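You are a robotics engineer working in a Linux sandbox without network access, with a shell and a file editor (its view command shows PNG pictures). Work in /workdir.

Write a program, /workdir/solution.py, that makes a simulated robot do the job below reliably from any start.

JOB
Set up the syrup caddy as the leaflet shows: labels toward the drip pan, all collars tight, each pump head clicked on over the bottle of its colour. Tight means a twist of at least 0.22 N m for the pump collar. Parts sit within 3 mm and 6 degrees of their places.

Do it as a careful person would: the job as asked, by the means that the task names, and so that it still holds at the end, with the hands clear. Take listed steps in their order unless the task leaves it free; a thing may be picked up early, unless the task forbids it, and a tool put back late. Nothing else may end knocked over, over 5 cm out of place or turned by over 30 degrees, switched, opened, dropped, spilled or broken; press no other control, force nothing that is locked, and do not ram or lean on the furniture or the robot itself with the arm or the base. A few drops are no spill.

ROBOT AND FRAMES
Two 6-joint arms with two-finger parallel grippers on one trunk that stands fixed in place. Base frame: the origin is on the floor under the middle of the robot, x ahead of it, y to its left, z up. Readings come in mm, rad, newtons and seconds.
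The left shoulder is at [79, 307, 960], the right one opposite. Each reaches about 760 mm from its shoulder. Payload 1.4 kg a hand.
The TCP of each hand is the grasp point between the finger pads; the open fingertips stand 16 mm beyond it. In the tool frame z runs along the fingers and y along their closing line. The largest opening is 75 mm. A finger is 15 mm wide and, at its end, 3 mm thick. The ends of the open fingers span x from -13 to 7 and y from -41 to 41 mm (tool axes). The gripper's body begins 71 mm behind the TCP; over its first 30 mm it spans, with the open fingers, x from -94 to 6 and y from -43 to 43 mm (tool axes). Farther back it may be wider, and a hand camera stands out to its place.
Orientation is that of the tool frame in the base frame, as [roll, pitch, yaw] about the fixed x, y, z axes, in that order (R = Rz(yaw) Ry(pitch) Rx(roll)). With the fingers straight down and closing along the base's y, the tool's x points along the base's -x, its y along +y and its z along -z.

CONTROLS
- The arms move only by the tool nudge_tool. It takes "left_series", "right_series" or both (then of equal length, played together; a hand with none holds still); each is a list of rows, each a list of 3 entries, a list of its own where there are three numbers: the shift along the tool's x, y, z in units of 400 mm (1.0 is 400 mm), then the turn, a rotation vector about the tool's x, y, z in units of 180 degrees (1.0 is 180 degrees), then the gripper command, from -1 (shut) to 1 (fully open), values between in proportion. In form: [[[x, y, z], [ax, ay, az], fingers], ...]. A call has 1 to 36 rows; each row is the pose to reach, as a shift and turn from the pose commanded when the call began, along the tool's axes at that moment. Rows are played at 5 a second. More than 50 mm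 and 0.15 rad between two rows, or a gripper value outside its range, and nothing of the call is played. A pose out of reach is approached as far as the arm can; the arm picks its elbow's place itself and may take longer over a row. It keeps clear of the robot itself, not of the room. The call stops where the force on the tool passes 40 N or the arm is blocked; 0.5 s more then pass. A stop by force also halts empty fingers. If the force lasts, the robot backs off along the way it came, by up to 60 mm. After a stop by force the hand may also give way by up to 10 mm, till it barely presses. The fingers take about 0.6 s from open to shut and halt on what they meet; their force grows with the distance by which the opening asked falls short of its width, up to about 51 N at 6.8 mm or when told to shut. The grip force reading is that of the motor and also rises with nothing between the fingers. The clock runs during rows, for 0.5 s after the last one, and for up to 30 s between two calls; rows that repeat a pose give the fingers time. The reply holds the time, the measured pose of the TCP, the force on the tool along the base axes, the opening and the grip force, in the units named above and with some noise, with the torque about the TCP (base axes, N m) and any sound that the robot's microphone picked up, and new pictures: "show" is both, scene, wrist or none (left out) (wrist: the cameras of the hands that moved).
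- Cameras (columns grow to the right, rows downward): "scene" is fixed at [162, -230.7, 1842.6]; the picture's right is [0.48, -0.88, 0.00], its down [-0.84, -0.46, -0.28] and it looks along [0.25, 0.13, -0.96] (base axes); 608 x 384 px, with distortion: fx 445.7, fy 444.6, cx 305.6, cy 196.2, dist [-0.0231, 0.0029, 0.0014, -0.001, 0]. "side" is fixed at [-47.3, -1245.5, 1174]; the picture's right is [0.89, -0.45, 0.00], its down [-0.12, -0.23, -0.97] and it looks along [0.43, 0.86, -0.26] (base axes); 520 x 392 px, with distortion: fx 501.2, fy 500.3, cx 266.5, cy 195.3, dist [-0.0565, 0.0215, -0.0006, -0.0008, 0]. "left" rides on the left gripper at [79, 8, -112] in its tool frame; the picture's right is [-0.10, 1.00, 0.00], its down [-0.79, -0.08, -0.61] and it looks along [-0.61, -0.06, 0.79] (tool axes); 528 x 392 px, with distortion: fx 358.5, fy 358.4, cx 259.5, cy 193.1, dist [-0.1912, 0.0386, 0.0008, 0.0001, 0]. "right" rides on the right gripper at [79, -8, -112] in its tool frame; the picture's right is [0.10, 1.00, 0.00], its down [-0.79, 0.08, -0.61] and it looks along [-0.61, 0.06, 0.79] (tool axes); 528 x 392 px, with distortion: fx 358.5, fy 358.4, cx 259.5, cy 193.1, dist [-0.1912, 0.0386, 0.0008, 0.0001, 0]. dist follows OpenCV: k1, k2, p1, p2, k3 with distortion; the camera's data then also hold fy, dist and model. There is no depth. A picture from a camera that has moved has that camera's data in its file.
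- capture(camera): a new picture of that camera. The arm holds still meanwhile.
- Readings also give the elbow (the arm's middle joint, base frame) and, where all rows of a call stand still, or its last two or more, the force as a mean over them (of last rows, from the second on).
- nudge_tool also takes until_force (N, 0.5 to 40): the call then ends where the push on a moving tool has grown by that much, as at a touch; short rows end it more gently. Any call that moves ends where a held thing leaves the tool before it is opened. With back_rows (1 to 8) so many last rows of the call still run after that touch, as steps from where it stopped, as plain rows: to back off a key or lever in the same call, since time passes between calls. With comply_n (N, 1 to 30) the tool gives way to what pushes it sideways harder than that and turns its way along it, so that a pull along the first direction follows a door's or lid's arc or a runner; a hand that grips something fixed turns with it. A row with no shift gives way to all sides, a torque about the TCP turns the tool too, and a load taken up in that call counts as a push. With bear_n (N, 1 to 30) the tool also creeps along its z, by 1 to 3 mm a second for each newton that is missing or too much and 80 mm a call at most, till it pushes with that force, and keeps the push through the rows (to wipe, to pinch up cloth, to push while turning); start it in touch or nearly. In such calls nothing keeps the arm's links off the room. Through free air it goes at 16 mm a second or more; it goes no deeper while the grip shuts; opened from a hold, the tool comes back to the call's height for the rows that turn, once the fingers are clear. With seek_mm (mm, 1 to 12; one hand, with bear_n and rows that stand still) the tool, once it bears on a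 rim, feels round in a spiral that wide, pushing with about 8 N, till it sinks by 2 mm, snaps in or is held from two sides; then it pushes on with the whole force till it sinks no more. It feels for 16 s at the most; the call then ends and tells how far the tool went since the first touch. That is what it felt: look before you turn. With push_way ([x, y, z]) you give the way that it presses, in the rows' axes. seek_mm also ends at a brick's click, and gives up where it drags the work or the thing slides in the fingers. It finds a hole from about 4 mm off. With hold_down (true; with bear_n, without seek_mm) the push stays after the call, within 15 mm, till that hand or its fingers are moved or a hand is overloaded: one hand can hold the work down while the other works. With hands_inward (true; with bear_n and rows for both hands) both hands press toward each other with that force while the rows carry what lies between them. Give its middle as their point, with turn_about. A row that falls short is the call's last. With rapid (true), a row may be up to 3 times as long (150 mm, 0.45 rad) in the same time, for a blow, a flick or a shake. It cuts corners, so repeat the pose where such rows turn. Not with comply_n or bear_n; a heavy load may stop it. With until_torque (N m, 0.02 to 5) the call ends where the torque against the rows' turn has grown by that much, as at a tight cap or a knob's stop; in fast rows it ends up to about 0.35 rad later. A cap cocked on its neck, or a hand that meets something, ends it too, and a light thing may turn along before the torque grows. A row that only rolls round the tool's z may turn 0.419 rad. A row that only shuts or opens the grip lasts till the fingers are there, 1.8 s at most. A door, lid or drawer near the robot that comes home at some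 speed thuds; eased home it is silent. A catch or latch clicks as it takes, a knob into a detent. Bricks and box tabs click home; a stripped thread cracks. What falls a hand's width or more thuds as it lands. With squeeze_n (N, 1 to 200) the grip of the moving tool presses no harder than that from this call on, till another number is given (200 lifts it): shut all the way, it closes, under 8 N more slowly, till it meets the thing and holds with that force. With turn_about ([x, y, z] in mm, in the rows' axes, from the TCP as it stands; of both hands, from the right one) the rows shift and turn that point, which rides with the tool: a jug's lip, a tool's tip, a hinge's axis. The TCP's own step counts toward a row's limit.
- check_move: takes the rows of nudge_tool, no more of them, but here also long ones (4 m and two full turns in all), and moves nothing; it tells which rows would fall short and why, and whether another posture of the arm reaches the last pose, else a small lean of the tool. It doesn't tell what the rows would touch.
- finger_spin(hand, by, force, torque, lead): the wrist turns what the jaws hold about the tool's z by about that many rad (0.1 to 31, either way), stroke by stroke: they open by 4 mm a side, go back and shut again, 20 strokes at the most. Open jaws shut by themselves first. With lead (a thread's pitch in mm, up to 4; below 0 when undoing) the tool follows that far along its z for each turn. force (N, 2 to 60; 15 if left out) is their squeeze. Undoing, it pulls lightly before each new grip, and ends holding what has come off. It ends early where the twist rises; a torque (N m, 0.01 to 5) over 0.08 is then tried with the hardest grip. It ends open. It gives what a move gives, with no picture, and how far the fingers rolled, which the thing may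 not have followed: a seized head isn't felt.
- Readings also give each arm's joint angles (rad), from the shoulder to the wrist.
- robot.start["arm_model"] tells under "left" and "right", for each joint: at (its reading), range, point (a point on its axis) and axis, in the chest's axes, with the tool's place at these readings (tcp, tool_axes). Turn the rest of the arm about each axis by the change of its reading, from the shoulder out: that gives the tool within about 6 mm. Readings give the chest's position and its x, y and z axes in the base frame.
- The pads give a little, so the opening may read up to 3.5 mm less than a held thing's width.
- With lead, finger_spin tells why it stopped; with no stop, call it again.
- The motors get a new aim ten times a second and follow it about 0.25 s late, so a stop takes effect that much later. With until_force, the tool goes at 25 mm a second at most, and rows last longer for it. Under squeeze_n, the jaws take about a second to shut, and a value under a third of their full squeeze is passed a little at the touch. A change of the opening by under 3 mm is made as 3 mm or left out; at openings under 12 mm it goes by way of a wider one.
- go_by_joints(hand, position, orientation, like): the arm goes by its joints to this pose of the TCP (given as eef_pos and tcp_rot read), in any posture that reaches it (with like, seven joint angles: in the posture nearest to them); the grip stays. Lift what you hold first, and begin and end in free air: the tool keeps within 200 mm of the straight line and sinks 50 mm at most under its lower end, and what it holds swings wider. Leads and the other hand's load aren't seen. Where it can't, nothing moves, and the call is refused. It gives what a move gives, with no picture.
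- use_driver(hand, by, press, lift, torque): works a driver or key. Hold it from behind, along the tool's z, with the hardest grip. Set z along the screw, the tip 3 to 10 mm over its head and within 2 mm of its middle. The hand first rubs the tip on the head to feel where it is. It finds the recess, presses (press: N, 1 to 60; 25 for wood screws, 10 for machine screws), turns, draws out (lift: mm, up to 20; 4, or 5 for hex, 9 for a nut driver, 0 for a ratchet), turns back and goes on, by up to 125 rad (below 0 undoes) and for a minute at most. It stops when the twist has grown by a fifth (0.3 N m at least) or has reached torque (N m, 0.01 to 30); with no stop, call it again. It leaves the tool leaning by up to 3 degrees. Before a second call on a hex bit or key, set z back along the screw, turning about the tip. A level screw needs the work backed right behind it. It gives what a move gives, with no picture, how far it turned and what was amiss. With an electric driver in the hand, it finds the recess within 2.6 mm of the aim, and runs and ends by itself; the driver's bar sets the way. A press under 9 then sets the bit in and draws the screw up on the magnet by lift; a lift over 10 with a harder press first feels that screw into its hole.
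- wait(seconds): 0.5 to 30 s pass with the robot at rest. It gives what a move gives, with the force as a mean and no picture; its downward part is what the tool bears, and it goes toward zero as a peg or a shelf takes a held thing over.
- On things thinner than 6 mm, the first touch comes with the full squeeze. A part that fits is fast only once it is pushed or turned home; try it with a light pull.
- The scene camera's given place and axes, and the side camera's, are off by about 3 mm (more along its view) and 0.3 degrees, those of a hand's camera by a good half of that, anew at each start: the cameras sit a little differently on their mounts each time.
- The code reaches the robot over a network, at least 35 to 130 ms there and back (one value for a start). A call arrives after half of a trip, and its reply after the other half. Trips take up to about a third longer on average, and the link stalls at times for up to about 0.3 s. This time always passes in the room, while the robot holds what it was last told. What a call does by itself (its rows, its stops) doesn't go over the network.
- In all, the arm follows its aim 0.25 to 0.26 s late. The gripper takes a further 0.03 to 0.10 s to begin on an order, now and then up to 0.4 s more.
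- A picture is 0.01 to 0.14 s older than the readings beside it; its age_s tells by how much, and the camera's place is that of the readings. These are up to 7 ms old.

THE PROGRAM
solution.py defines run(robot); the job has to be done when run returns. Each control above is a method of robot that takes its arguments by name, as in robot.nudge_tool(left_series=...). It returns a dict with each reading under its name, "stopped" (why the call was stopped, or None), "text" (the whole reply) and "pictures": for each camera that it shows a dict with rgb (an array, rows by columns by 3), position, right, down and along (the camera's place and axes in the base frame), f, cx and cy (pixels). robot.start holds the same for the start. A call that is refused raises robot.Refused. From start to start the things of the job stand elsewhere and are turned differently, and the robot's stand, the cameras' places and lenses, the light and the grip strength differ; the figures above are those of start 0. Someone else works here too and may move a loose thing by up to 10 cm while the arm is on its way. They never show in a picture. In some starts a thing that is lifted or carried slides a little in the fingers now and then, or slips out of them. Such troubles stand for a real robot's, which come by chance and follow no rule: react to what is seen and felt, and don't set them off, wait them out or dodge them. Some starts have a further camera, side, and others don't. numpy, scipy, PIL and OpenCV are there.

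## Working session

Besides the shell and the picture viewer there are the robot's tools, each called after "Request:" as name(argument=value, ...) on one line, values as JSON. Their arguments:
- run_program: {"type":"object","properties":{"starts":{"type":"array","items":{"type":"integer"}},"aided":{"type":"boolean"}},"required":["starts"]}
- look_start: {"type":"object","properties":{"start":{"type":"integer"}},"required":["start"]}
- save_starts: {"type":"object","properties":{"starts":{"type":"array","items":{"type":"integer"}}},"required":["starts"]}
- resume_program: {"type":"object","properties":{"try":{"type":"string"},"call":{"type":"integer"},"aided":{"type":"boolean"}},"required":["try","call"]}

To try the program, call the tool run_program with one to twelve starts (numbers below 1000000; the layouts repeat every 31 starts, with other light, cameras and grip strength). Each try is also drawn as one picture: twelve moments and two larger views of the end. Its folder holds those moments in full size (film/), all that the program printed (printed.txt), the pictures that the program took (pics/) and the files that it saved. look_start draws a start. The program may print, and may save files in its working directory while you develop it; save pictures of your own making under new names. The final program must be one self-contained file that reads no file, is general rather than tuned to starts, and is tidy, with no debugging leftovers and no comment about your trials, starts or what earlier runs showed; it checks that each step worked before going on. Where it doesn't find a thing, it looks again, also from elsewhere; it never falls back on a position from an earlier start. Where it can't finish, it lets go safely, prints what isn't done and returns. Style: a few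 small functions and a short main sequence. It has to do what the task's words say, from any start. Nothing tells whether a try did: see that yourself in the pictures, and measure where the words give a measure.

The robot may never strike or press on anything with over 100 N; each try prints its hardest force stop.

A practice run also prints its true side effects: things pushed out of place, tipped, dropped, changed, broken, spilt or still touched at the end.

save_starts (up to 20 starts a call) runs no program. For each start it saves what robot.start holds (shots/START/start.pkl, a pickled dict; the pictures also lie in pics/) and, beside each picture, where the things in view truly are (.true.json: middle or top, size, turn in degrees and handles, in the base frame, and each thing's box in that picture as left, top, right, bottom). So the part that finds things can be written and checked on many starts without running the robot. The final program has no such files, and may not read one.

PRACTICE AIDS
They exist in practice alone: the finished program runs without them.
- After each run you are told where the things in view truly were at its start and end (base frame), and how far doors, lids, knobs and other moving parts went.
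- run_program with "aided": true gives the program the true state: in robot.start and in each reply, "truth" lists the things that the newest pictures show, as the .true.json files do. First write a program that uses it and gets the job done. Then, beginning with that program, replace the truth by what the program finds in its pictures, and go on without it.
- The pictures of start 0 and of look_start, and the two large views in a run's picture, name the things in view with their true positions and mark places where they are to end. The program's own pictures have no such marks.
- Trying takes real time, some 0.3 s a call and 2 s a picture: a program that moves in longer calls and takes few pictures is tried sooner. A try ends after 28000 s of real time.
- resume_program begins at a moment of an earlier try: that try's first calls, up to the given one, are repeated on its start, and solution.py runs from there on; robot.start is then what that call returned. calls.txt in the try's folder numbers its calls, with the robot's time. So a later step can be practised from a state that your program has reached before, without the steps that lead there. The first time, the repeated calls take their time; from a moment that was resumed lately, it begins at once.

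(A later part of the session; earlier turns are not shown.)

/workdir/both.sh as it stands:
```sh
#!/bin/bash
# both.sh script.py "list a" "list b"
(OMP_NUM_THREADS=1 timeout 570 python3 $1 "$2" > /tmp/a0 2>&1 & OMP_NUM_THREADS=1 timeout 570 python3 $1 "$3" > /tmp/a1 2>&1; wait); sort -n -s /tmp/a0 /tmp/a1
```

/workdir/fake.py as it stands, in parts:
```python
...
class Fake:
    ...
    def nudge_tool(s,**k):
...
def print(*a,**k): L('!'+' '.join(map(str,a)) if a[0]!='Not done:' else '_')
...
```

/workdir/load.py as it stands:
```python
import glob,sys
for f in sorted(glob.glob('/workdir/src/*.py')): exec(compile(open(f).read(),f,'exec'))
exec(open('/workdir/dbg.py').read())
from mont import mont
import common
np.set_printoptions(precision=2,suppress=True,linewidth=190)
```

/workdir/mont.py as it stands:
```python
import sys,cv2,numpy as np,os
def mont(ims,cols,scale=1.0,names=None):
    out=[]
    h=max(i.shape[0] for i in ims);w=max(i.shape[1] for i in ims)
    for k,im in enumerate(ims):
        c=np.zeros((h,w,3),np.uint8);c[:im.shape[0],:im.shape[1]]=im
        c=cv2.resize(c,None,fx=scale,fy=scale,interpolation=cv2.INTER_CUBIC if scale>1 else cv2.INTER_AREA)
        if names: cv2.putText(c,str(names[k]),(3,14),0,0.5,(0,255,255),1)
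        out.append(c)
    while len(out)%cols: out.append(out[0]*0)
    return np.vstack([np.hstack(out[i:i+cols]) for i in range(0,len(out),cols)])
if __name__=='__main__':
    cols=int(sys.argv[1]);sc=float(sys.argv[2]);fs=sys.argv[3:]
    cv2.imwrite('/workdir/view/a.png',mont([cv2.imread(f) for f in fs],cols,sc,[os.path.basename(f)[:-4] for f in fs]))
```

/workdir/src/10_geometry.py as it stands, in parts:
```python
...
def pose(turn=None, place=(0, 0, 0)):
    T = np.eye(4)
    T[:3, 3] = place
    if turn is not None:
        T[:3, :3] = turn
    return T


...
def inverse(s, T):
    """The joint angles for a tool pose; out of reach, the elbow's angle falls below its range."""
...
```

```bash
cd /workdir && cat src/10_geometry.py && cat t89.py && ls runs/037_start238 runs/037_start238/pics | head -80
```

```text
"""Sets up the syrup caddy: drip pan, bottles, pumps, collars and heads, in the leaflet's order.

Shape models of the parts are fitted to the pictures. One Kalman filter holds the poses of the parts
together with the errors of the arms and cameras. Every step is checked by sight or feel, and is
started afresh if it fails. The job itself is at the end of the file. Lengths are in mm, angles in rad.
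"""
from collections import namedtuple
from contextlib import contextmanager, suppress
from functools import cached_property, partial

import cv2
import numpy as np
from numpy.linalg import inv, norm
from scipy.sparse.csgraph import dijkstra
from scipy.spatial.transform import Rotation

TABLE = 740.0
UP = np.array([0.0, 0.0, 1.0])
DEG = np.pi / 180


# ---------------------------------------------------------------- poses

def pose(turn=None, place=(0, 0, 0)):
    T = np.eye(4)
    T[:3, 3] = place
    if turn is not None:
        T[:3, :3] = turn
    return T


def rot(vector):
    return cv2.Rodrigues(np.asarray(vector, float))[0]


def twist(x):
    return pose(rot(x[3:]), x[:3])


def untwist(T):
    return np.r_[T[:3, 3], Rotation.from_matrix(T[:3, :3]).as_rotvec()]


def flat(x=0.0, y=0.0, z=0.0, yaw=0.0):
    return pose(rot(UP * yaw), (x, y, z))


def quarter(turns):
    return flat(yaw=turns * np.pi / 2)


def shifted(T, by):
    return pose(None, by) @ T


def yaw_of(T):
    return np.arctan2(-T[0, 1], T[1, 1])


def wrap(angle):
    return (angle + np.pi) % (2 * np.pi) - np.pi


def carry(T, points):
    return points @ T[:3, :3].T + T[:3, 3]


def unit(v):
    return v / np.maximum(norm(v, axis=-1, keepdims=True), 1e-9)


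def adjoint(T):
    """Takes a small twist in the frame T to the parent frame."""
    R = T[:3, :3]
    return np.block([[R, np.cross(T[:3, 3], R.T).T], [np.zeros((3, 3)), R]])


def between(A, B, step, turn):
    """Evenly spaced poses after A up to B, no farther apart than step and turn."""
    d = untwist(inv(A) @ B)
    n = int(np.ceil(max(norm(d[:3]) / step, norm(d[3:]) / turn, 1e-6)))
    return [A @ twist(d * k / n) for k in range(1, n + 1)]


def pointing(place, yaw, tilt):
    """A tool pose whose fingers lean from straight down toward the heading yaw."""
    return pose(rot(UP * yaw) @ rot([0, -tilt, 0]) @ np.diag([-1.0, 1.0, -1.0]), place)


# ---------------------------------------------------------------- the arms' kinematics

SIDES = {"left": 1, "right": -1}
LOW = np.array([-2.583, -1.536, 0.45, -1.536, 0.035, -2.059])
HIGH = np.array([3.019, 2.059, 3.054, 1.536, 3.107, 2.059])
REST = np.array([0, 0, 1, 1, 1, 0]) * np.pi / 2
JOINT_PLACES = np.array([[60, 300, 920], [80, 300, 960], [80, 300, 1224],
                         [325, 300, 1284], [325, 300, 1210], [325, 300, 1175]], float)


def forward(s, q):
    """The tool's pose and the joints' screws (6 x 6, base frame) for the arm on side s."""
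    axes = np.array([[0, 0, -s], [0, 1, 0], [0, 1, 0], [0, 1, 0], [s, 0, 0], [0, 0, s]], float)
    T, places, ways = np.eye(4), [], []
    for place, axis, angle in zip(JOINT_PLACES * [1, s, 1], axes, q - REST):
        places.append(carry(T, place))
        ways.append(T[:3, :3] @ axis)
        R = rot(axis * angle)
        T = T @ pose(R, place - R @ place)
    return T @ pointing((281, 300 * s, 1043.7), 0, 0), np.c_[np.cross(places, ways), ways].T


def inverse(s, T):
    """The joint angles for a tool pose; out of reach, the elbow's angle falls below its range."""
    x, z = T[:3, 0], T[:3, 2]
    wrist = T[:3, 3] - 44 * x - 166.3 * z - [60, 300 * s, 960]
    heading = np.arctan2(wrist[1], wrist[0])
    out = np.array([np.cos(heading), np.sin(heading), 0])
    pitch = np.arctan2(-z @ out, -z[2])
    lean = np.arcsin(np.clip(z[1] * out[0] - z[0] * out[1], -1, 1))
    far, high = np.hypot(*wrist[:2]) - 20 + 74 * np.sin(pitch), wrist[2] + 74 * np.cos(pitch)
    upper, lower = 264, np.hypot(245, 60)
    bend = np.arccos(np.clip((far ** 2 + high ** 2 - upper ** 2 - lower ** 2) / (2 * upper * lower), -1, 1))
    q2 = np.arctan2(far, high) - np.arctan2(lower * np.sin(bend), upper + lower * np.cos(bend))
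    q3 = bend + np.arctan2(60, 245)
    ahead = out * np.cos(pitch) - UP * np.sin(pitch)
    roll = np.arctan2(np.linalg.det([ahead, x, z]), -ahead @ x)
    return np.array([-s * heading, q2, q3, pitch + np.pi - q2 - q3, s * lean + np.pi / 2, s * roll])


exec(open('/workdir/t32.py').read().split("class C")[0])
for f in sorted(glob.glob('runs/038_start238/o/*.pkl')):
    n=int(f[-8:-4])
    if not 30<=n<=135: continue
    d=pickle.load(open(f,'rb'));S=d['post'];A=d['pre']
    if not S['side']: continue
    s=SIDES[S['side']]
    reading=camera_pose(d['data'])@inv(A['mount'])
    print(n,'q',inverse(s,reading),'belief-reading',(A['tool'][:3,3]-reading[:3,3]).round(1),'dq',((inverse(s,A['tool'])-inverse(s,reading))*1000).round(),'age',d['data'].get('age_s'))
runs/037_start238:
calls.txt
film
film.png
pics
printed.txt
solution.py

runs/037_start238/pics:
000_left.json
000_left.png
000_right.json
000_right.png
000_scene.json
000_scene.png
000_side.json
000_side.png
004_scene.json
004_scene.png
007_left.json
007_left.png
009_left.json
009_left.png
013_right.json
013_right.png
016_right.json
016_right.png
020_right.json
020_right.png
022_right.json
022_right.png
034_right.json
034_right.png
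038_right.json
038_right.png
042_right.json
042_right.png
044_right.json
044_right.png
055_right.json
055_right.png
060_scene.json
060_scene.png
063_right.json
063_right.png
070_right.json
070_right.png
074_right.json
074_right.png
076_right.json
076_right.png
087_right.json
087_right.png
090_right.json
090_right.png
094_right.json
094_right.png
096_right.json
096_right.png
098_right.json
098_right.png
107_right.json
107_right.png
123_right.json
123_right.png
127_right.json
127_right.png
```

```bash
cd /workdir && sed -n 38,50p runs/038_start238/calls.txt | cut -c1-200; sed -n 84,93p runs/038_start238/calls.txt | cut -c1-200; python3 t89.py 2>&1 | cut -c1-200
```

```text
38 65.9 s nudge_tool
39 67.5 s nudge_tool
40 69.2 s nudge_tool
41 73.2 s nudge_tool
42 75.2 s nudge_tool
43 75.2 s capture
44 77.3 s nudge_tool
45 78.6 s nudge_tool
46 80.0 s nudge_tool
47 87.0 s nudge_tool
48 87.0 s capture
49 95.9 s nudge_tool
50 96.0 s capture
84 147.5 s nudge_tool
85 149.4 s nudge_tool
86 149.5 s capture
87 151.3 s nudge_tool
88 152.7 s nudge_tool
89 154.3 s nudge_tool
90 155.2 s go_by_joints
91 156.6 s nudge_tool
92 163.6 s nudge_tool
93 163.6 s capture
30 q [0.42 0.27 1.73 0.68 1.56 0.08] belief-reading [-10.   -6.2 -11.8] dq [ 10.  51. -41.  91.  18. -55.] age 0.03
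33 q [ 0.49  0.17  2.32  0.17  1.34 -0.43] belief-reading [ -8.2  -9.6 -12.7] dq [  1.  52. -34.  83.  16. -58.] age 0.054
35 q [ 0.51  0.28  2.33  0.06  1.35 -0.42] belief-reading [ -7.2 -11.3 -11.7] dq [ -5.  47. -37.  90.  11. -67.] age 0.043
43 q [ 0.22  1.24  0.53  1.2   1.11 -1.22] belief-reading [-11.8  -2.9  -5.9] dq [   5.  154. -295.  227.   13.  -53.] age 0.042
50 q [ 0.75  0.75  1.59  0.3   1.42 -0.21] belief-reading [ -4.  -17.1 -15.9] dq [-11.  49. -52. 109.  11. -69.] age 0.03
56 q [ 0.73  0.65  1.65  0.32  1.41 -0.23] belief-reading [ -6.1 -14.5 -16.5] dq [ -4.  50. -48. 107.  12. -71.] age 0.046
59 q [0.63 0.52 1.79 0.23 1.93 0.67] belief-reading [ -5.6 -10.2 -16.7] dq [ -2.  60. -65. 105.   9. -74.] age 0.052
61 q [0.62 0.6  1.79 0.14 1.92 0.65] belief-reading [ -5.3 -10.3 -15.9] dq [ -3.  56. -67. 108.   9. -74.] age 0.04
72 q [0.63 0.47 1.93 0.13 1.92 0.61] belief-reading [ -4.3 -13.1 -16.6] dq [ -9.  57. -57.  99.   7. -75.] age 0.025
75 q [0.42 0.21 1.8  0.68 1.57 0.08] belief-reading [ -9.8  -4.7 -11.8] dq [ 12.  54. -42.  89.  16. -55.] age 0.052
78 q [ 0.77  0.78  1.36  0.48  1.44 -0.2 ] belief-reading [ -2.5 -15.3 -16.8] dq [ -9.  60. -70. 118.  12. -70.] age 0.049
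80 q [ 0.77  0.86  1.35  0.41  1.44 -0.19] belief-reading [ -1.6 -17.3 -17.2] dq [-12.  62. -76. 125.  12. -77.] age 0.038
86 q [ 0.3   1.21  0.62  1.16  1.09 -1.17] belief-reading [-9.6 -2.8 -6.3] dq [   5.  148. -276.  218.   11.  -55.] age 0.043
95 q [0.83 0.68 1.68 0.24 1.69 0.34] belief-reading [ -0.9 -17.8 -17.1] dq [-14.  58. -62. 109.   9. -78.] age 0.037
101 q [0.83 0.58 1.73 0.3  1.7  0.33] belief-reading [ -1.6 -17.  -17.1] dq [-12.  59. -57. 105.   9. -77.] age 0.043
103 q [0.81 0.58 1.71 0.32 1.68 0.33] belief-reading [ -4.5 -15.1 -17.6] dq [ -4.  59. -56. 107.  14. -75.] age 0.022
105 q [0.81 0.66 1.69 0.24 1.68 0.33] belief-reading [ -3.8 -14.9 -16.6] dq [ -5.  56. -61. 110.  12. -75.] age 0.035
114 q [ 0.29  1.2   0.64  1.18  1.09 -1.18] belief-reading [-10.   -2.3  -6.3] dq [   6.  141. -261.  213.   10.  -56.] age 0.031
129 q [ 0.27  0.95  1.02  0.93  1.12 -1.2 ] belief-reading [-12.3  -1.9  -9.6] dq [  8.  59. -86. 127.  10. -55.] age 0.029
132 q [0.4  0.46 1.56 0.7  1.57 0.08] belief-reading [ -9.7  -7.2 -10.8] dq [  3.  53. -55. 103.  10. -58.] age 0.043
135 q [0.63 0.46 1.9  0.16 1.91 0.61] belief-reading [ -4.6 -12.7 -16.1] dq [ -7.  55. -57. 100.  10. -74.] age 0.028
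```

```bash
cd /workdir && cat > e_p238.py <<'E'
def run(robot):
    def show(tag,r):
        T=pose(Rotation.from_euler("xyz", r["right_tcp_rot"]).as_matrix(), r["right_eef_pos"])
        print(tag,r["right_eef_pos"],r["right_tcp_rot"],'F',r["right_ft_force"],'M',r["right_moment"],'q',r["right_joint angles"],'mine',inverse(-1,T).round(3),'elbow',r["right_elbow"])
    show('start',robot.start);print(robot.start.get('text'))
    r=robot.wait(seconds=1);show('wait',r)
    for c in ('right','scene','side'):
        try: r=robot.capture(camera=c)
        except robot.Refused as e: print(e)
    print([ (t['name'],t['centre'],t.get('yaw'),t.get('tilt')) for t in r.get('truth',[])])
    r=robot.wait(seconds=3);show('wait',r)
    for k in range(4):
        r=robot.nudge_tool(right_series=[[[0,0,-5/400],[0,0,0],-1]]*3);show('up',r)
        r=robot.capture(camera='right')
        print([ (t['name'],t['centre'],t.get('yaw'),t.get('tilt')) for t in r.get('truth',[]) if 'pan' in t['name']])
E
cat src/10_geometry.py e_p238.py > solution.py
```

```text
(no output)
```

Request:
resume_program(try="038_start238", call=42, aided=true)

```text
start 238: the program ran to its end; ended at 86 s after 13 calls; force stops 0; side effects: sy pan is still touched; picture: runs/039_start238/film.png
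truly, at the start (base frame, mm): syrup caddy middle [555.0, -87.0, 761.0], turned 85.0 degrees; yellow syrup bottle middle [554.0, 101.0, 803.0], turned 23.0 degrees; syrup pump middle [439.0, -329.0, 819.0], turned -90.0 degrees; red syrup bottle middle [494.0, 227.0, 803.0], turned 101.0 degrees; syrup pump middle [499.0, -329.0, 819.0], turned -90.0 degrees; blue syrup bottle middle [393.0, 347.0, 803.0], turned -154.0 degrees; syrup pump middle [559.0, -329.0, 819.0], turned -90.0 degrees; steel drip pan middle [378.0, -81.0, 749.0], turned 59.0 degrees; pump collar middle [340.0, 239.0, 748.0], turned -33.0 degrees; yellow pump head middle [633.0, 107.0, 752.0], turned -179.0 degrees; pump collar middle [401.0, 112.0, 748.0], turned 70.0 degrees; red pump head middle [616.0, 181.0, 752.0], turned 0.0 degrees; pump collar middle [560.0, 232.0, 748.0], turned 170.0 degrees; blue pump head middle [322.0, 169.0, 752.0], turned 41.0 degrees; pump rack middle [499.0, -329.0, 796.0], turned 0.0 degrees; white welcome box lid flap middle [495.0, 409.0, 741.0], turned to 0.0 degrees (shut 90.0, open 0.0)
truly, at the end (base frame, mm): syrup caddy middle [527.0, -99.0, 761.0], turned 87.0 degrees; yellow syrup bottle middle [554.0, 101.0, 803.0], turned 23.0 degrees; syrup pump middle [439.0, -329.0, 819.0], turned -90.0 degrees; red syrup bottle middle [494.0, 227.0, 803.0], turned 101.0 degrees; syrup pump middle [499.0, -329.0, 819.0], turned -90.0 degrees; blue syrup bottle middle [393.0, 347.0, 803.0], turned -154.0 degrees; syrup pump middle [559.0, -329.0, 819.0], turned -90.0 degrees; steel drip pan middle [569.0, -109.0, 793.0], turned 87.0 degrees; pump collar middle [340.0, 239.0, 748.0], turned -33.0 degrees; yellow pump head middle [633.0, 107.0, 752.0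], turned -179.0 degrees; pump collar middle [401.0, 112.0, 748.0], turned 70.0 degrees; red pump head middle [616.0, 181.0, 752.0], turned 0.0 degrees; pump collar middle [560.0, 232.0, 748.0], turned 170.0 degrees; blue pump head middle [322.0, 169.0, 752.0], turned 41.0 degrees; syrup caddy leaflet middle [754.0, -175.0, 873.0], turned -90.0 degrees; pump rack middle [499.0, -329.0, 796.0], turned 0.0 degrees
truly, parts that move: white welcome box lid flap turns from 90 (shut) to 0 (open) degrees: 0 at the start, 0 to 0 on the way, 0 at the end; white welcome box right lid wing turns from 90 (shut) to 0 (open) degrees: 0 at the start, 0 to 0 on the way, 0 at the end; white welcome box right back ear turns from 90 (shut) to 0 (open) degrees: 0 at the start, 0 to 0 on the way, 0 at the end
.698]
chest position: [-0.2, 0.0, 960.2]
chest axes: [[1.0, 0.0, -0.0001], [0.0, 1.0, 0.0], [0.0001, 0.0, 1.0]]
wait [569.2, -145.0, 807.1] [3.082, 0.473, -1.691] F [-6.8, -1.0, -1.6] M [-0.09, -0.06, 0.0] q [0.225, 1.215, 0.0, 0.613, 1.206, 1.107, -1.215] mine [ 0.225  1.217  0.606  1.209  1.106 -1.214] elbow [320.9, -240.0, 1052.1]
[('syrup caddy', [527.0, -99.0, 761.0], 87.0, 0), ('yellow syrup bottle', [554.0, 101.0, 803.0], 23.0, 0), ('syrup pump', [439.0, -329.0, 819.0], -90.0, 0), ('red syrup bottle', [494.0, 227.0, 803.0], 101.0, 0), ('syrup pump', [499.0, -329.0, 819.0], -90.0, 0), ('blue syrup bottle', [393.0, 347.0, 803.0], -154.0, 0), ('syrup pump', [559.0, -329.0, 819.0], -90.0, 0), ('steel drip pan', [560.0, -104.0, 786.0], 87.0, 6), ('pump collar', [340.0, 239.0, 748.0], -33.0, 0), ('yellow pump head', [633.0, 107.0, 752.0], -179.0, 0), ('pump collar', [401.0, 112.0, 748.0], 70.0, 0), ('red pump head', [616.0, 181.0, 752.0], 0.0, 0), ('pump collar', [560.0, 232.0, 748.0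], 170.0, 0), ('blue pump head', [322.0, 169.0, 752.0], 41.0, 0), ('syrup caddy leaflet', [754.0, -175.0, 873.0], -90.0, 0), ('pump rack', [499.0, -329.0, 796.0], 0.0, 0)]
wait [569.4, -145.0, 807.0] [3.084, 0.473, -1.691] F [-6.5, -1.1, -0.5] M [-0.03, -0.07, -0.02] q [0.225, 1.215, 0.0, 0.611, 1.206, 1.107, -1.215] mine [ 0.225  1.214  0.613  1.204  1.107 -1.213] elbow [320.9, -240.0, 1052.1]
up [568.0, -146.1, 810.1] [3.073, 0.469, -1.695] F [0.5, 0.0, -1.0] M [-0.06, 0.01, -0.02] q [0.223, 1.218, 0.0, 0.59, 1.23, 1.107, -1.215] mine [ 0.223  1.225  0.577  1.239  1.107 -1.216] elbow [321.1, -241.1, 1051.0]
[('steel drip pan', [557.0, -105.0, 788.0], 87.0, 7)]
up [566.6, -149.1, 812.8] [3.069, 0.468, -1.7] F [-5.0, -1.2, -1.5] M [-0.03, -0.03, -0.02] q [0.218, 1.211, 0.0, 0.593, 1.241, 1.107, -1.218] mine [ 0.218  1.212  0.592  1.242  1.107 -1.218] elbow [321.0, -242.0, 1053.0]
[('steel drip pan', [556.0, -108.0, 791.0], 87.0, 7)]
up [576.4, -149.7, 820.1] [3.108, 0.48, -1.684] F [-7.4, -1.2, -1.7] M [-0.04, -0.2, -0.02] q [0.213, 1.216, 0.0, 0.559, 1.236, 1.107, -1.22] mine [ 0.213  1.222  0.546  1.244  1.106 -1.222] elbow [320.8, -243.0, 1051.9]
[('steel drip pan', [563.0, -109.0, 795.0], 87.0, 5)]
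up [581.6, -150.7, 816.2] [3.129, 0.485, -1.675] F [-12.2, -0.9, -3.7] M [-0.04, -0.31, -0.05] q [0.209, 1.225, 0.0, 0.555, 1.213, 1.107, -1.223] mine [ 0.21   1.224  0.558  1.211  1.107 -1.225] elbow [323.1, -244.0, 1049.1]
[('steel drip pan', [569.0, -109.0, 793.0], 87.0, 4)]
```

```bash
cd /workdir && cp old/solution_037.py solution.py && head -c 1800 runs/039_start238/printed.txt
```

```text
start [584.1, -141.5, 816.1] [-3.126, 0.495, -1.658] F [-5.6, 0.6, -1.3] M [-0.04, -0.05, -0.05] q [0.225, 1.199, 0.0, 0.611, 1.152, 1.107, -1.213] mine [ 0.225  1.198  0.613  1.15   1.107 -1.212] elbow [319.0, -241.1, 1056.0]
clock: 75.2
left_eef_pos: [214.7, 502.0, 1012.1]
left_tcp_rot: [-3.14, 0.232, -2.22]
left_ft_force: [-0.2, -0.1, -0.3]
left_moment: [0.02, -0.05, -0.02]
left_width: 75.0
left_gripper_force: 0.0
left_joint angles: [-0.918, -0.105, 0.0, 1.782, 1.232, 1.571, 0.002]
left_elbow: [55.1, 294.3, 1223.0]
right_eef_pos: [584.1, -141.5, 816.1]
right_tcp_rot: [-3.126, 0.495, -1.658]
right_ft_force: [-5.6, 0.6, -1.3]
right_moment: [-0.04, -0.05, -0.05]
right_width: 39.5
right_gripper_force: 30.3
right_joint angles: [0.225, 1.199, 0.0, 0.611, 1.152, 1.107, -1.213]
right_elbow: [319.0, -241.1, 1056.0]
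right joints allow a turn about the tool's z of: [0.175, -0.698]
chest position: [-0.2, 0.0, 960.2]
chest axes: [[1.0, 0.0, -0.0001], [0.0, 1.0, 0.0], [0.0001, 0.0, 1.0]]
wait [569.2, -145.0, 807.1] [3.082, 0.473, -1.691] F [-6.8, -1.0, -1.6] M [-0.09, -0.06, 0.0] q [0.225, 1.215, 0.0, 0.613, 1.206, 1.107, -1.215] mine [ 0.225  1.217  0.606  1.209  1.106 -1.214] elbow [320.9, -240.0, 1052.1]
[('syrup caddy', [527.0, -99.0, 761.0], 87.0, 0), ('yellow syrup bottle', [554.0, 101.0, 803.0], 23.0, 0), ('syrup pump', [439.0, -329.0, 819.0], -90.0, 0), ('red syrup bottle', [494.0, 227.0, 803.0], 101.0, 0), ('syrup pump', [499.0, -329.0, 819.0], -90.0, 0), ('blue syrup bottle', [393.0, 347.0, 803.0], -154.0, 0), ('syrup pump', [559.0, -329.0, 819.0], -90.0, 0), ('steel drip pan', [560.0, -104.0, 786.0], 87.0, 6), ('pump collar', [340.0, 239.0, 748.0], -33.0, 0), ('yellow pump head', [633.0, 107.0, 752.0], -179.0, 0), ('pump collar', [401.0, 112.0, 748.0], 70.0, 0), ('red p
```

```bash
cd /workdir && for f in runs/02[1-4]_*/say.txt runs/03[4-8]_*/say.txt; do s=$(echo $f | sed 's/.*start\([0-9]*\).*/\1/'); l=$((s%31)); awk -v r=$f -v l=$l '/== lay the drip pan/{on=1} /== slide the caddy/{on=0} on&&/pick pan/{p=p" | "$5" t"$7" c"$9" "$11$12$13} on&&/ drag /{p=p" | drag"} on&&/XX/{p=p" XX"} END{if(p)print r,"L"l,p}' $f; done | cut -c1-200; cat f.sh; ls fake* t*fake* 2>/dev/null
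```

```text
runs/024_start129/say.txt L5  | right t20 c2.71 [522.-87.752.]
runs/024_start130/say.txt L6  | right t15 c2.60 [476.-162. XX | right t10 c2.70 [475.-163.
runs/024_start131/say.txt L7  | right t20 c2.93 [511.-44.752.] XX | right t20 c2.95 [511.-44.752.]
runs/024_start132/say.txt L8  | right t5 c2.69 [456.-271.
runs/024_start133/say.txt L9  | right t10 c2.61 [420.-125.
runs/024_start134/say.txt L10  | left t20 c2.90 [497.27.752.]
runs/034_start234/say.txt L17  | right t15 c2.67 [478.-163.
runs/035_start226/say.txt L9  | right t10 c2.61 [421.-126.
runs/035_start234/say.txt L17  | right t15 c2.67 [478.-163.
runs/036_start40/say.txt L9  | right t10 c2.61 [423.-127.
runs/036_start41/say.txt L10  | left t20 c2.95 [503.26.752.]
runs/036_start42/say.txt L11  | drag | right t20 c3.31 [551.-99.752.]
runs/036_start44/say.txt L13  | right t25 c4.15 [574.-160.
runs/038_start238/say.txt L21  | drag | right t25 c5.04 [556.-101. XX | drag | right t25 c3.00 [544.-106. XX XX | right t25 c2.94 [543.-106.
runs/038_start240/say.txt L23  | right t15 c2.81 [514.-169.
runs/038_start243/say.txt L26  | right t30 c5.34 [522.70.752.]
runs/038_start244/say.txt L27  | right t15 c2.54 [440.-83.752.]
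./both.sh fake.py "$1" "$2" | sed 's/ pu:r[23][05]//g; s/ co:[lr][123][05]//g; s/ he:r15//g; s/ he:l[123][05] v//g; s/ T[lr]1[05]\/\(1[6-9][0-9]\|2[0-9][0-9]\)//g; s/ bo:[lr][123][05]//g; s/ [ov]\b//g' | cut -c1-250
fake.py
```

```bash
cd /workdir && cat fake.py both.sh; nproc; cut -c1-200 runs/036_start44/say.txt | sed -n '/== lay the drip/,/== slide the caddy/p'; cut -c1-200 runs/036_start42/say.txt | sed -n '/== lay the drip/,/== slide the caddy/p' | tail -22; cut -c1-200 runs/038_start243/say.txt | sed -n '/== lay the drip/,/== slide the caddy/p' | tail -22
```

```text
"""offline logic test: kinematic robot, vision replaced by the belief itself"""
exec(open('/workdir/load.py').read())
import time,traceback
FRICTION*=1e-6;BACKLASH*=1e-6;STIFFNESS*=1e6
class Fake:
    class Refused(Exception): pass
    def __init__(s,n):
        s.start=common.load(n%31);s.st={k:v for k,v in s.start.items() if k.startswith(('left_','right_'))};s.t=0;s.pics=0;s.sq=200;s.strokes=0;s.log=[]
    def T(s,side): return pose(Rotation.from_euler('xyz',s.st[side+'_tcp_rot']).as_matrix(),s.st[side+'_eef_pos'])
    def set(s,side,T): s.st[side+'_tcp_rot']=Rotation.from_matrix(T[:3,:3]).as_euler('xyz');s.st[side+'_eef_pos']=T[:3,3]
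    def go_by_joints(s,hand,position,orientation,like): s.st[hand+'_tcp_rot']=orientation;s.st[hand+'_eef_pos']=position;return dict(s.st,stopped=None)
    def nudge_tool(s,**k):
        side='left' if 'left_series' in k else 'right';rows=k[side+'_series'];T=s.T(side);s.t+=.2*len(rows)+.7
        for r in rows:
            P=T@twist(np.r_[np.array(r[0])*400,np.array(r[1])*np.pi])
            if min((inverse(SIDES[side],P)-LOW).min(),(HIGH-inverse(SIDES[side],P)).min())<0: s.log.append('REACH');break
        s.set(side,P);g=rows[-1][2];s.sq=k.get('squeeze_n',s.sq)
        s.st[side+'_width']=(g+1)*37.5 if g>-1 else GRIP_WIDTH.get(s.aim.kind,30)-1.3
        s.st[side+'_moment']=[0,0,.5];stop=None
        if 'until_torque' in k:
            s.strokes+=abs(untwist(inv(T)@P)[5]) if len(rows)<20 else .125*len(rows)
            if s.strokes>19: s.strokes=0;stop='torque'
        return dict(s.st,stopped=stop,text='heard: snap' if 'bear_n' in k else '')
R=[None];rng=np.random.default_rng(0)
def look(c,arm):
    R[0].pics+=1;back=inv(arm.camera.pose())
    for t in c.things: t.agreement=.7
    for b in c.bottles:
        for k in range(4):
            T=back@b.pose()@quarter(k);p=carry(T,LABEL.mean(0))
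            if facing(T)>.25 and abs(p[0]/p[2])<.7 and -.55<p[1]/p[2]<.25 and p[2]>0 and not any(t.shape.hides(carry(inv(t.pose())@b.pose()@quarter(k),LABEL),inv(back@t.pose())[:3,3]).mean()>.5 for t in c.things if t is not b): b.faces[k]+=facing(T)*(1 if k==b.true else -1)
Cell.look=look
def survey(c):
    for a in c.arms: c.park(a)
    tr=common.truth(R[0].n%31);free=list(c.parts)
    for t in tr:
        k,col=kind_of(t)
        if k and k!='pump':
            p=next(p for p in free if (p.kind,p.colour)==(k,col));free.remove(p);T=tpose(t)
            if k=='bottle': p.true=rng.integers(4);T=T@quarter(-p.true)
            p.put(T,spread(1,.3,.002,.01))
    if c.rack.lost:
        ps=np.array([t['centre'] for t in tr if kind_of(t)[0]=='pump']);d=ps[ps[:,0].argmax()]-ps[ps[:,0].argmin()];c.rack.put(flat(*ps[:,:2].mean(0),TABLE,np.arctan2(d[1],d[0])),np.ones(6))
    pic=Picture(R[0].start["pictures"]["scene"],c.camera);balance(pic,[]);c.low[0]=front_edge(pic);c.high[0]=c.low[0]+380
    if R[0].n>30:
        g=np.random.default_rng(R[0].n)
        for a in c.arms: c.belief.x[a.zero]=g.normal(size=6)*[.012,.012,.012,.05,.04,.05];c.park(a)
        for t in g.permutation([t for t in c.things if t.parent is None and t is not c.rack])[:3]:
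            for _ in range(50):
                a=g.uniform(0,7);T=shifted(t.pose(),g.uniform(40,100)*np.array([np.cos(a),np.sin(a),0]))@flat(yaw=g.normal()*.1)
                P=carry(T,t.shape.footprint)
                if c.room(P,[(u.shape,u.pose()) for u in c.things if u is not t])>20 and P[:,1].min()>c.rack.pose()[1,3]: t.guess=T;break
    for a in c.arms:
        loose=np.array([t.pose()[:3,3] for t in c.things if t.parent is None and t is not c.rack])
        look_at(c,c.caddy.pose()[:3,3],380,[a]);look_at(c,loose[np.argsort(np.abs(loose[:,1]-300*a.s))[:4]].mean(0),320,[a])
    c.sides=c.rack.pose()[1,3]+np.array([10,TABLE_WIDTH])
def hook(name,before=None,after=None):
    f=globals()[name]
    def g(*a,**k):
        if before: before(*a,**k)
        r=f(*a,**k)
        if after: after(r,*a,**k)
        return r
    g.__name__=name;globals()[name]=g
L=lambda x:R[0].log.append(x)
hook('reach_for',lambda c,arm,t,*a:setattr(R[0],'aim',t))
hook('pick',lambda c,t,m:L('%s:%s%d'%(t.kind[:2],m.arm.side[0],round(np.degrees(tilt_of(m.start@GRASPS[t.form][m.grip]))))+('(%d)'%m.cost if m.cost>6 else '')))
hook('set_down',lambda *a:L('v'))
hook('drag',lambda c,g:L('DRAG%s'%(g-c.caddy.pose())[:2,3].astype(int)),lambda r,c,g:L('over%d'%overreach(c,c.caddy.pose())))
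hook('strokes',None,lambda r,*a:L('T%s%d/%d'%(r[0].side[0],np.degrees(r[1])+.5,np.degrees(r[2][0]-r[2][-1]))))
hook('viewpoints',lambda c,t,d,a:L('o') if d==260 else 0)
def chk(r,arm,goal,obst):
    balls=hand_balls(arm.opening)
    if arm.held: balls=np.vstack([balls,load_balls(arm.held,arm.held.local())])
    path=[arm.pose()]
    for T in r: path+=between(path[-1],T,10,.05)
    g=clearance(obst,path,balls)
    if g.min()<min(g[0],g[-1],12)-3: L('GAP%d'%g.min())
hook('route',None,chk)
print_=print
def print(*a,**k): L('!'+' '.join(map(str,a)) if a[0]!='Not done:' else '_')
if __name__=='__main__':
    for n in eval(sys.argv[1]):
        R[0]=Fake(n);R[0].n=n;t0=time.time()
        try: run(R[0])
        except Exception: L(traceback.format_exc())
        print_(n,'%ds %dp cpu%d'%(R[0].t,R[0].pics,time.time()-t0),*R[0].log,flush=True)
#!/bin/bash
# both.sh script.py "list a" "list b"
(OMP_NUM_THREADS=1 timeout 570 python3 $1 "$2" > /tmp/a0 2>&1 & OMP_NUM_THREADS=1 timeout 570 python3 $1 "$3" > /tmp/a1 2>&1; wait); sort -n -s /tmp/a0 /tmp/a1
2
[12 28s] == lay the drip pan in real 40 cpu 8
[12 28s] pick pan right tilt 25 cost 4.15 to [ 574. -160.  752.]
[15 33s]   find head blue [(0.91, 495, 262), (0.91, 495, 263)] was [498.9 273.9] 0.27
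[15 33s]   look pan q=0.81 | caddy 0.81
[17 35s]   look pan q=0.79 | caddy 0.84
[18 38s]   reached miss [ 0.2  0.4 -0.6]
[20 41s]   picked w 39.20
[23 47s]   look pan q=0.83 | caddy 0.83 rel [ 1.1  0.8 18.6  7.1  1.3 -0.3]
[28 54s]   lined [-0.4  3.5 11.3  8.3  0.   0. ]
[29 56s]    f [ 0.  0. -2.] [-0.8  4.8  5.9  8.4  0.4  0.1] tip[ 562.7 -181.3  768. ] lag[ -3.5   1.  -15.5] F[0.3, -1.0, 5.9] M[-0.03, 0.03, 0.0] w39.2
[30 57s]    f [ 0.6  1.9 -2. ] [17.   1.4  6.6  7.3 -1.7  0.8] tip[ 571.  -165.6  768. ] lag[ 2.4  4.9 -2.5] F[-5.9, -0.1, -0.8] M[-0.03, -0.01, -0.05] w39.2
[31 60s]    f [-0.6 -1.9 -2. ] [ 4.7  3.3  3.7  7.2 -0.5  0.7] tip[ 565.7 -176.6  765.5] lag[ -9.  -24.1   0.8] F[-0.6, 3.7, -2.3] M[0.07, -0.08, -0.11] w39.2
[32 61s]    f [ 2.4 -0.7 -2. ] [ 6.  -1.8  3.3  7.7 -0.4  0.1] tip[ 570.8 -176.8  765.1] lag[ 18.3 -15.8   0.6] F[-7.6, 2.2, -0.2] M[0.05, 0.0, 0.02] w39.2
[33 65s]    f [ 1.4 -0.4 -3. ] [ 4.1 -0.9 -0.4 -0.1 -0.8 -0. ] tip[ 568.  -178.   761.4] lag[ 8.3 -6.2  4.7] F[1.5, 0.5, 0.6] M[0.11, -0.05, -0.05] w39.2
[34 66s]    h [ 3.3  0.7 -1.1 -0.1 -0.8  0.1]
[34 66s]   fitted [ 3.3  0.7 -1.1 -0.1 -0.8  0.1] tip[ 566.4 -178.3  760.7] lag[ -6.6 -12.   -1. ] F[-1.3, 2.2, -0.8] M[-0.08, -0.01, -0.06] w39.2
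[38 70s]   look pan q=0.91 | caddy 0.82
[41 75s]   look pan q=0.78 | caddy 0.75
[41 75s] == slide the caddy within reach real 110 cpu 12
[25 48s]    tw tip[ 617.4 -137.3  766.1] lag[ 2.2 -0.4  1.1] F[-2.8, -1.3, 0.5] M[0.05, -0.19, 0.05] w30.0
[28 52s]   look caddy q=0.81 | caddy 0.81
[31 56s]   find collar None [] was [621.  354.1] 0.35
[31 56s]   look caddy q=0.75 | caddy 0.75
[31 56s]   dragged, off [-3.  -8.4] over 0.00
[31 56s] pick pan right tilt 20 cost 3.31 to [551. -99. 752.]
[34 61s]   look pan q=0.90 | caddy 0.73
[36 63s]   look pan q=0.84 | caddy 0.69
[38 67s]   reached miss [-0.1 -0.5  1.1]
[40 71s]   picked w 39.50
[43 75s]   look pan q=0.79 | caddy 0.77 rel [ 0.5 -0.7 14.1 -6.9 -0.2  0. ]
[47 80s]   lined [-1.3 -1.3 13.1 -7.8  0.3  0.3]
[48 82s]    f [-0. -0. -2.] [-1.2 -1.1  4.5 -7.7  0.2 -0. ] tip[ 549.8 -100.   768.6] lag[-2.4  1.2 -9.7] F[-0.1, 0.0, 1.9] M[-0.07, 0.11, 0.02] w39.5
[49 83s]    f [ 0.1 -2.  -2. ] [-8.1 -1.4  4.8 -7.7  0.5 -0.3] tip[ 550.4 -106.9  768.9] lag[ 4.  -9.2  4.4] F[-1.3, 0.6, -0.4] M[0.04, -0.01, 0.03] w39.5
[50 85s]    f [-0.1  2.  -2. ] [ 2.9 -0.8  4.3 -7.5 -0.4  0.1] tip[549.4 -96.1 768.4] lag[ 2.  18.1 -1.4] F[-4.0, -4.6, 0.2] M[0.14, 0.01, 0.11] w39.5
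[51 86s]    f [-2.5 -0.1 -2. ] [ 1.2  1.3  3.1 -7.8 -0.2 -0. ] tip[547.3 -97.9 767.2] lag[-18.5  -3.7  -0.6] F[5.1, 1.9, -1.2] M[0.02, -0.01, -0.09] w39.5
[52 90s]    f [-1.5 -0.1 -3. ] [ 0.2  2.4 -1.3  0.2  0.2  0. ] tip[547.9 -98.7 763. ] lag[-13.   -4.2 -12.2] F[-2.3, -0.7, 0.0] M[-0.04, -0.01, 0.05] w39.5
[53 92s]    h [ 0.9 -1.8 -0.9 -0.5  0.  -0. ]
[53 92s]   fitted [ 0.9 -1.8 -0.9 -0.5  0.  -0. ] tip[551.9 -97.9 763.3] lag[-3.4 -3.8 -9.6] F[2.2, 1.4, 2.0] M[-0.14, 0.08, -0.05] w39.5
[57 96s]   look pan q=0.91 | caddy 0.87
[60 101s]   look pan q=0.81 | caddy 0.80
[60 101s] == slide the caddy within reach real 143 cpu 14
[12 27s] == lay the drip pan in real 30 cpu 8
[12 27s] pick pan right tilt 30 cost 5.34 to [522.  70. 752.]
[15 32s]   look pan q=0.74 | caddy 0.78
[17 34s]   look pan q=0.69 | caddy 0.81
[19 37s]   reached miss [-0.5 -1.1  1. ]
[21 41s]   picked w 39.50
[24 47s]   look pan q=0.77 | caddy 0.76 rel [-2.3  0.2 10.3 -6.9  0.5 -0.6]
[29 54s]   lined [ 0.7 -3.7 12.4 -8.1 -0.1  0.1]
[30 56s]    f [-0.  0. -2.] [-2.  -1.8  6.2 -7.9  0.2 -0.2] tip[518.9  48.9 768.6] lag[ -5.2  -1.9 -16.4] F[1.6, 0.5, 6.1] M[-0.05, 0.08, 0.07] w39.5
[31 57s]    f [-0.4 -2.  -2. ] [-4.8 -1.6  5.3 -7.8  0.6  0.1] tip[518.2  46.2 767.8] lag[ -4.  -15.3 -12. ] F[3.3, 3.7, 2.6] M[-0.1, 0.11, -0.06] w39.5
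[32 59s]    f [ 0.4  2.  -2. ] [ 1.9 -0.1  4.  -7.3 -0.3 -0. ] tip[518.1  52.9 766.2] lag[-1.1 15.6 -1.9] F[-3.4, -6.1, 0.8] M[0.19, -0.04, 0.03] w39.5
[33 60s]    f [-2.5  0.5 -2. ] [ 1.7  1.   3.5 -7.6 -0.5  0. ] tip[517.   52.8 765.6] lag[-23.1   2.2  -4.4] F[6.4, 2.1, -0.5] M[0.11, 0.02, -0.1] w39.5
[34 64s]    f [-1.5  0.3 -3. ] [ 0.8  2.3 -1.3 -0.6  0.   0. ] tip[516.8  52.1 761.1] lag[-18.8  -5.9 -17.3] F[-2.1, -1.1, 1.3] M[-0.11, 0.0, -0.01] w39.5
[35 65s]    h [-0.3 -1.  -0.9 -0.3  0.1  0.2]
[35 65s]   fitted [-0.3 -1.  -0.9 -0.3  0.1  0.2] tip[519.9  50.3 761.6] lag[ -7.9  -6.5 -15.5] F[-0.2, 1.2, 1.1] M[-0.06, -0.1, -0.04] w39.5
[39 69s]   look pan q=0.86 | caddy 0.85
[42 74s]   look pan q=0.88 | caddy 0.82
[42 74s] == slide the caddy within reach real 87 cpu 11
```

```bash
cd /workdir && cat src/20_shapes.py | sed -n 75,146p; cat load.py
```

```text
            nearest = np.minimum(nearest, d)
        return nearest

    def hides(self, points, eye):
        ways = unit(eye - points)
        along = ((self.middle - points) * ways).sum(1)
        near = norm(points + ways * np.maximum(along, 0)[:, None] - self.middle, axis=1) < self.radius
        first = np.maximum(along - self.radius, 0)[near, None]
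        steps = first + np.linspace(0, 1, 40) ** 1.6 * (along[near, None] + self.radius - first)
        near[near] = self.distance(points[near, None] + ways[near, None] * steps[..., None]).min(1) < -0.4
        return near

    def outline(self, eye, every):
        """Places and directions of the edges and silhouettes that the eye sees."""
        E = self.edges[::every]
        across = unit(np.cross(E[:, 3:6], E[:, :3] - eye))
        round_ = E[:, 6] > 0
        E, across = np.vstack([E, E[round_]]), np.vstack([across, -across[round_]])
        points = E[:, :3] + across * E[:, 6:]
        real = (E[:, 6] == 0) | (self.distance(points + 0.5 * across) > 0.48)
        real[real] = ~self.hides(points[real], eye)
        return points[real], E[real, 3:6]


class Toppled(Shape):
    def __init__(self, upright, tip, spin):
        """A shape spun about its axis and tipped over; rest is the pose that the upright shape then has."""
        T = pose(rot([0, tip, 0])) @ flat(yaw=spin)
        self.rest = T = shifted(T, -np.r_[carry(T, upright.middle)[:2], carry(T, np.vstack(upright.hulls))[:, 2].min()])
        self.edges, self.hulls = moved(T, upright.edges), [carry(T, hull) for hull in upright.hulls]
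        self.upright, self.middle, self.radius = upright, carry(T, upright.middle), upright.radius

    def distance(self, points):
        return self.upright.distance(carry(inv(self.rest), points))


def bottle_shape(half, corner):
    return Shape([box(0, 0, 1.2, 106.3, half, half, corner, corner), rod(106.3, 109.5, 15), rod(118, 126.1, 13)],
                 [ring(0, 0, 126.1, 8.2, 8.2, 8.2), line((0, 0, 110), (0, 0, 118), 12.3)], [rod(109, 119, 12.3)])


POCKETS = {"yellow": (-78, 28, 12), "red": (0, 28, 12), "blue": (78, 28, 12)}
RECESS = (0, -38, 12)
SHAPES = {
    "caddy": Shape([box(0, 28, 19, 42, 120, 37), box(0, 0, 0, 19, 120, 65)],
                   [ring(x, y, 42, 24, 24) for x, y, _ in POCKETS.values()]
                   + [ring(0, -38, 19, 101.5, 20.6), panel(-9.2, 55, 26.9, 40.2)],
                   [box(0, 28, 0, 42, 120, 37)], lambda x, y, z: (z > 4) & ((y < -8.9) | (abs(z - 19) > 0.1))),
    "pan": Shape([box(0, 0, 0, 18, 100.2, 20, 6)],
                 [line((x + d, -16, 17.7), (x + d, 16, 17.7)) for x in range(-88, 89, 11) for d in (-1.6, 1.6)],
                 keep=lambda x, y, z: z > 1),
    "bottle": bottle_shape(22.6, 3.5),
    "squeezed bottle": bottle_shape(22.0, 3.9),
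    "rack": Shape([box(0, 0, 92, 112, 95, 20), box(0, 0, 0, 8, 95, 35)] + [box(x, 0, 8, 92, 5, 20) for x in (-90, 90)],
                  keep=lambda x, y, z: (z > 2) & ((abs(x) < 94.9) | (abs(z - 92) > 0.1))),
    "pump": Shape([rod(0, 70, 2.6), rod(72, 100, 7.5), rod(100, 102.5, 12.1), rod(102.5, 122.3, 7), rod(122.3, 134, 4)],
                  keep=lambda x, y, z: (z < 67) | (z > 71)),
    "collar": Shape([rod(0, 15.5, 17.55)], [ring(0, 0, 15.5, 7.5, 7.5, 7.5), ring(0, 0, 0, 14, 14, 14)]),
    "head": Shape([rod(0, 15, 11.4), rod(17, 25, 13.4, 1.7)],
                  [line((0, -15, 20), (0, -35, 19.5), 3.5), line((0, -37.3, 18), (0, -40.3, 12.5), 3.5),
                   ring(0, 0, 0, 4.3, 4.3, 4.3)],
                  [rod(14, 18, 11.4), box(0, -25, 16.7, 22.9, 3.1, 14, 3.1, 3.1), box(0, -39, 12, 20, 2, 2, 2)],
                  lambda x, y, z: (y < -14) | (z < 14) | (z > 18.8)),
}
TOPPLED = {"lying bottle": ("bottle", 90, 0), "lying pump": ("pump", 84, 0),
           "collar on edge": ("collar", 90, 0), "upturned collar": ("collar", 180, 0),
           "head on its left": ("head", 83, 14), "head on its right": ("head", 83, 166),
           "upturned head": ("head", 180, 0)}
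SHAPES |= {form: Toppled(SHAPES[kind], tip * DEG, spin * DEG) for form, (kind, tip, spin) in TOPPLED.items()}
FORMS = {kind: [kind] + [form for form in TOPPLED if TOPPLED[form][0] == kind] for kind in SHAPES}


import glob,sys
for f in sorted(glob.glob('/workdir/src/*.py')): exec(compile(open(f).read(),f,'exec'))
exec(open('/workdir/dbg.py').read())
from mont import mont
import common
np.set_printoptions(precision=2,suppress=True,linewidth=190)
```

View /workdir/runs/037_start238/film.png

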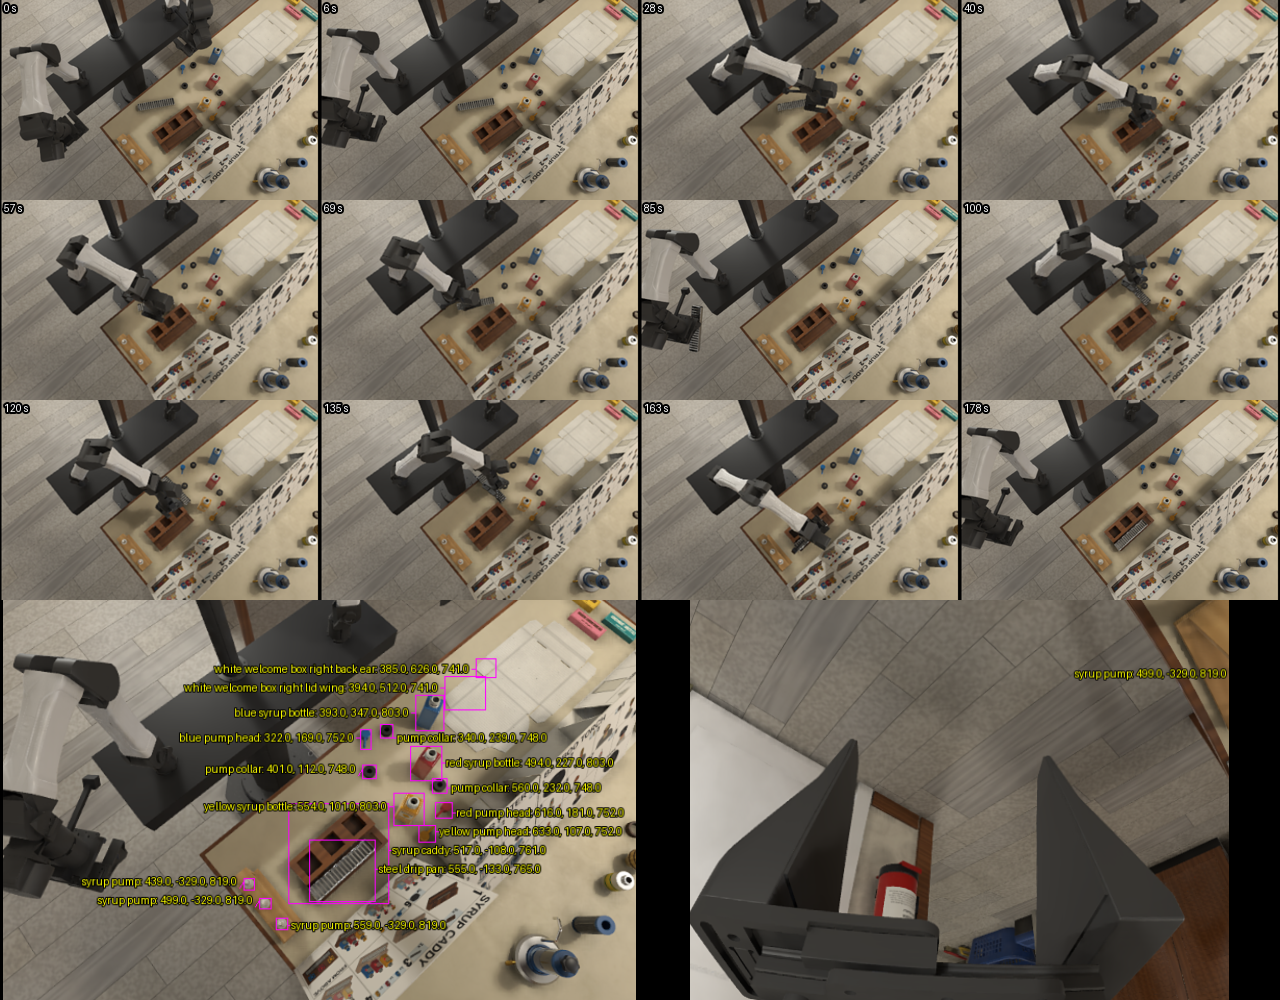

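```bash
cd /workdir && P=runs/037_start238/pics; python3 mont.py 4 0.75 $P/044_right.png $P/055_right.png $P/063_right.png $P/070_right.png $P/074_right.png $P/076_right.png $P/087_right.png $P/090_right.png $P/094_right.png $P/096_right.png $P/098_right.png $P/107_right.png $P/123_right.png $P/127_right.png; sed -n 96,128p runs/037_start238/calls.txt | tr '\n' ';'
```

```text
96 164.2 s nudge_tool;97 165.2 s nudge_tool;98 166.2 s nudge_tool;99 168.2 s nudge_tool;100 168.3 s capture;101 169.8 s nudge_tool;102 173.0 s nudge_tool;103 173.1 s capture;104 178.2 s nudge_tool;
```

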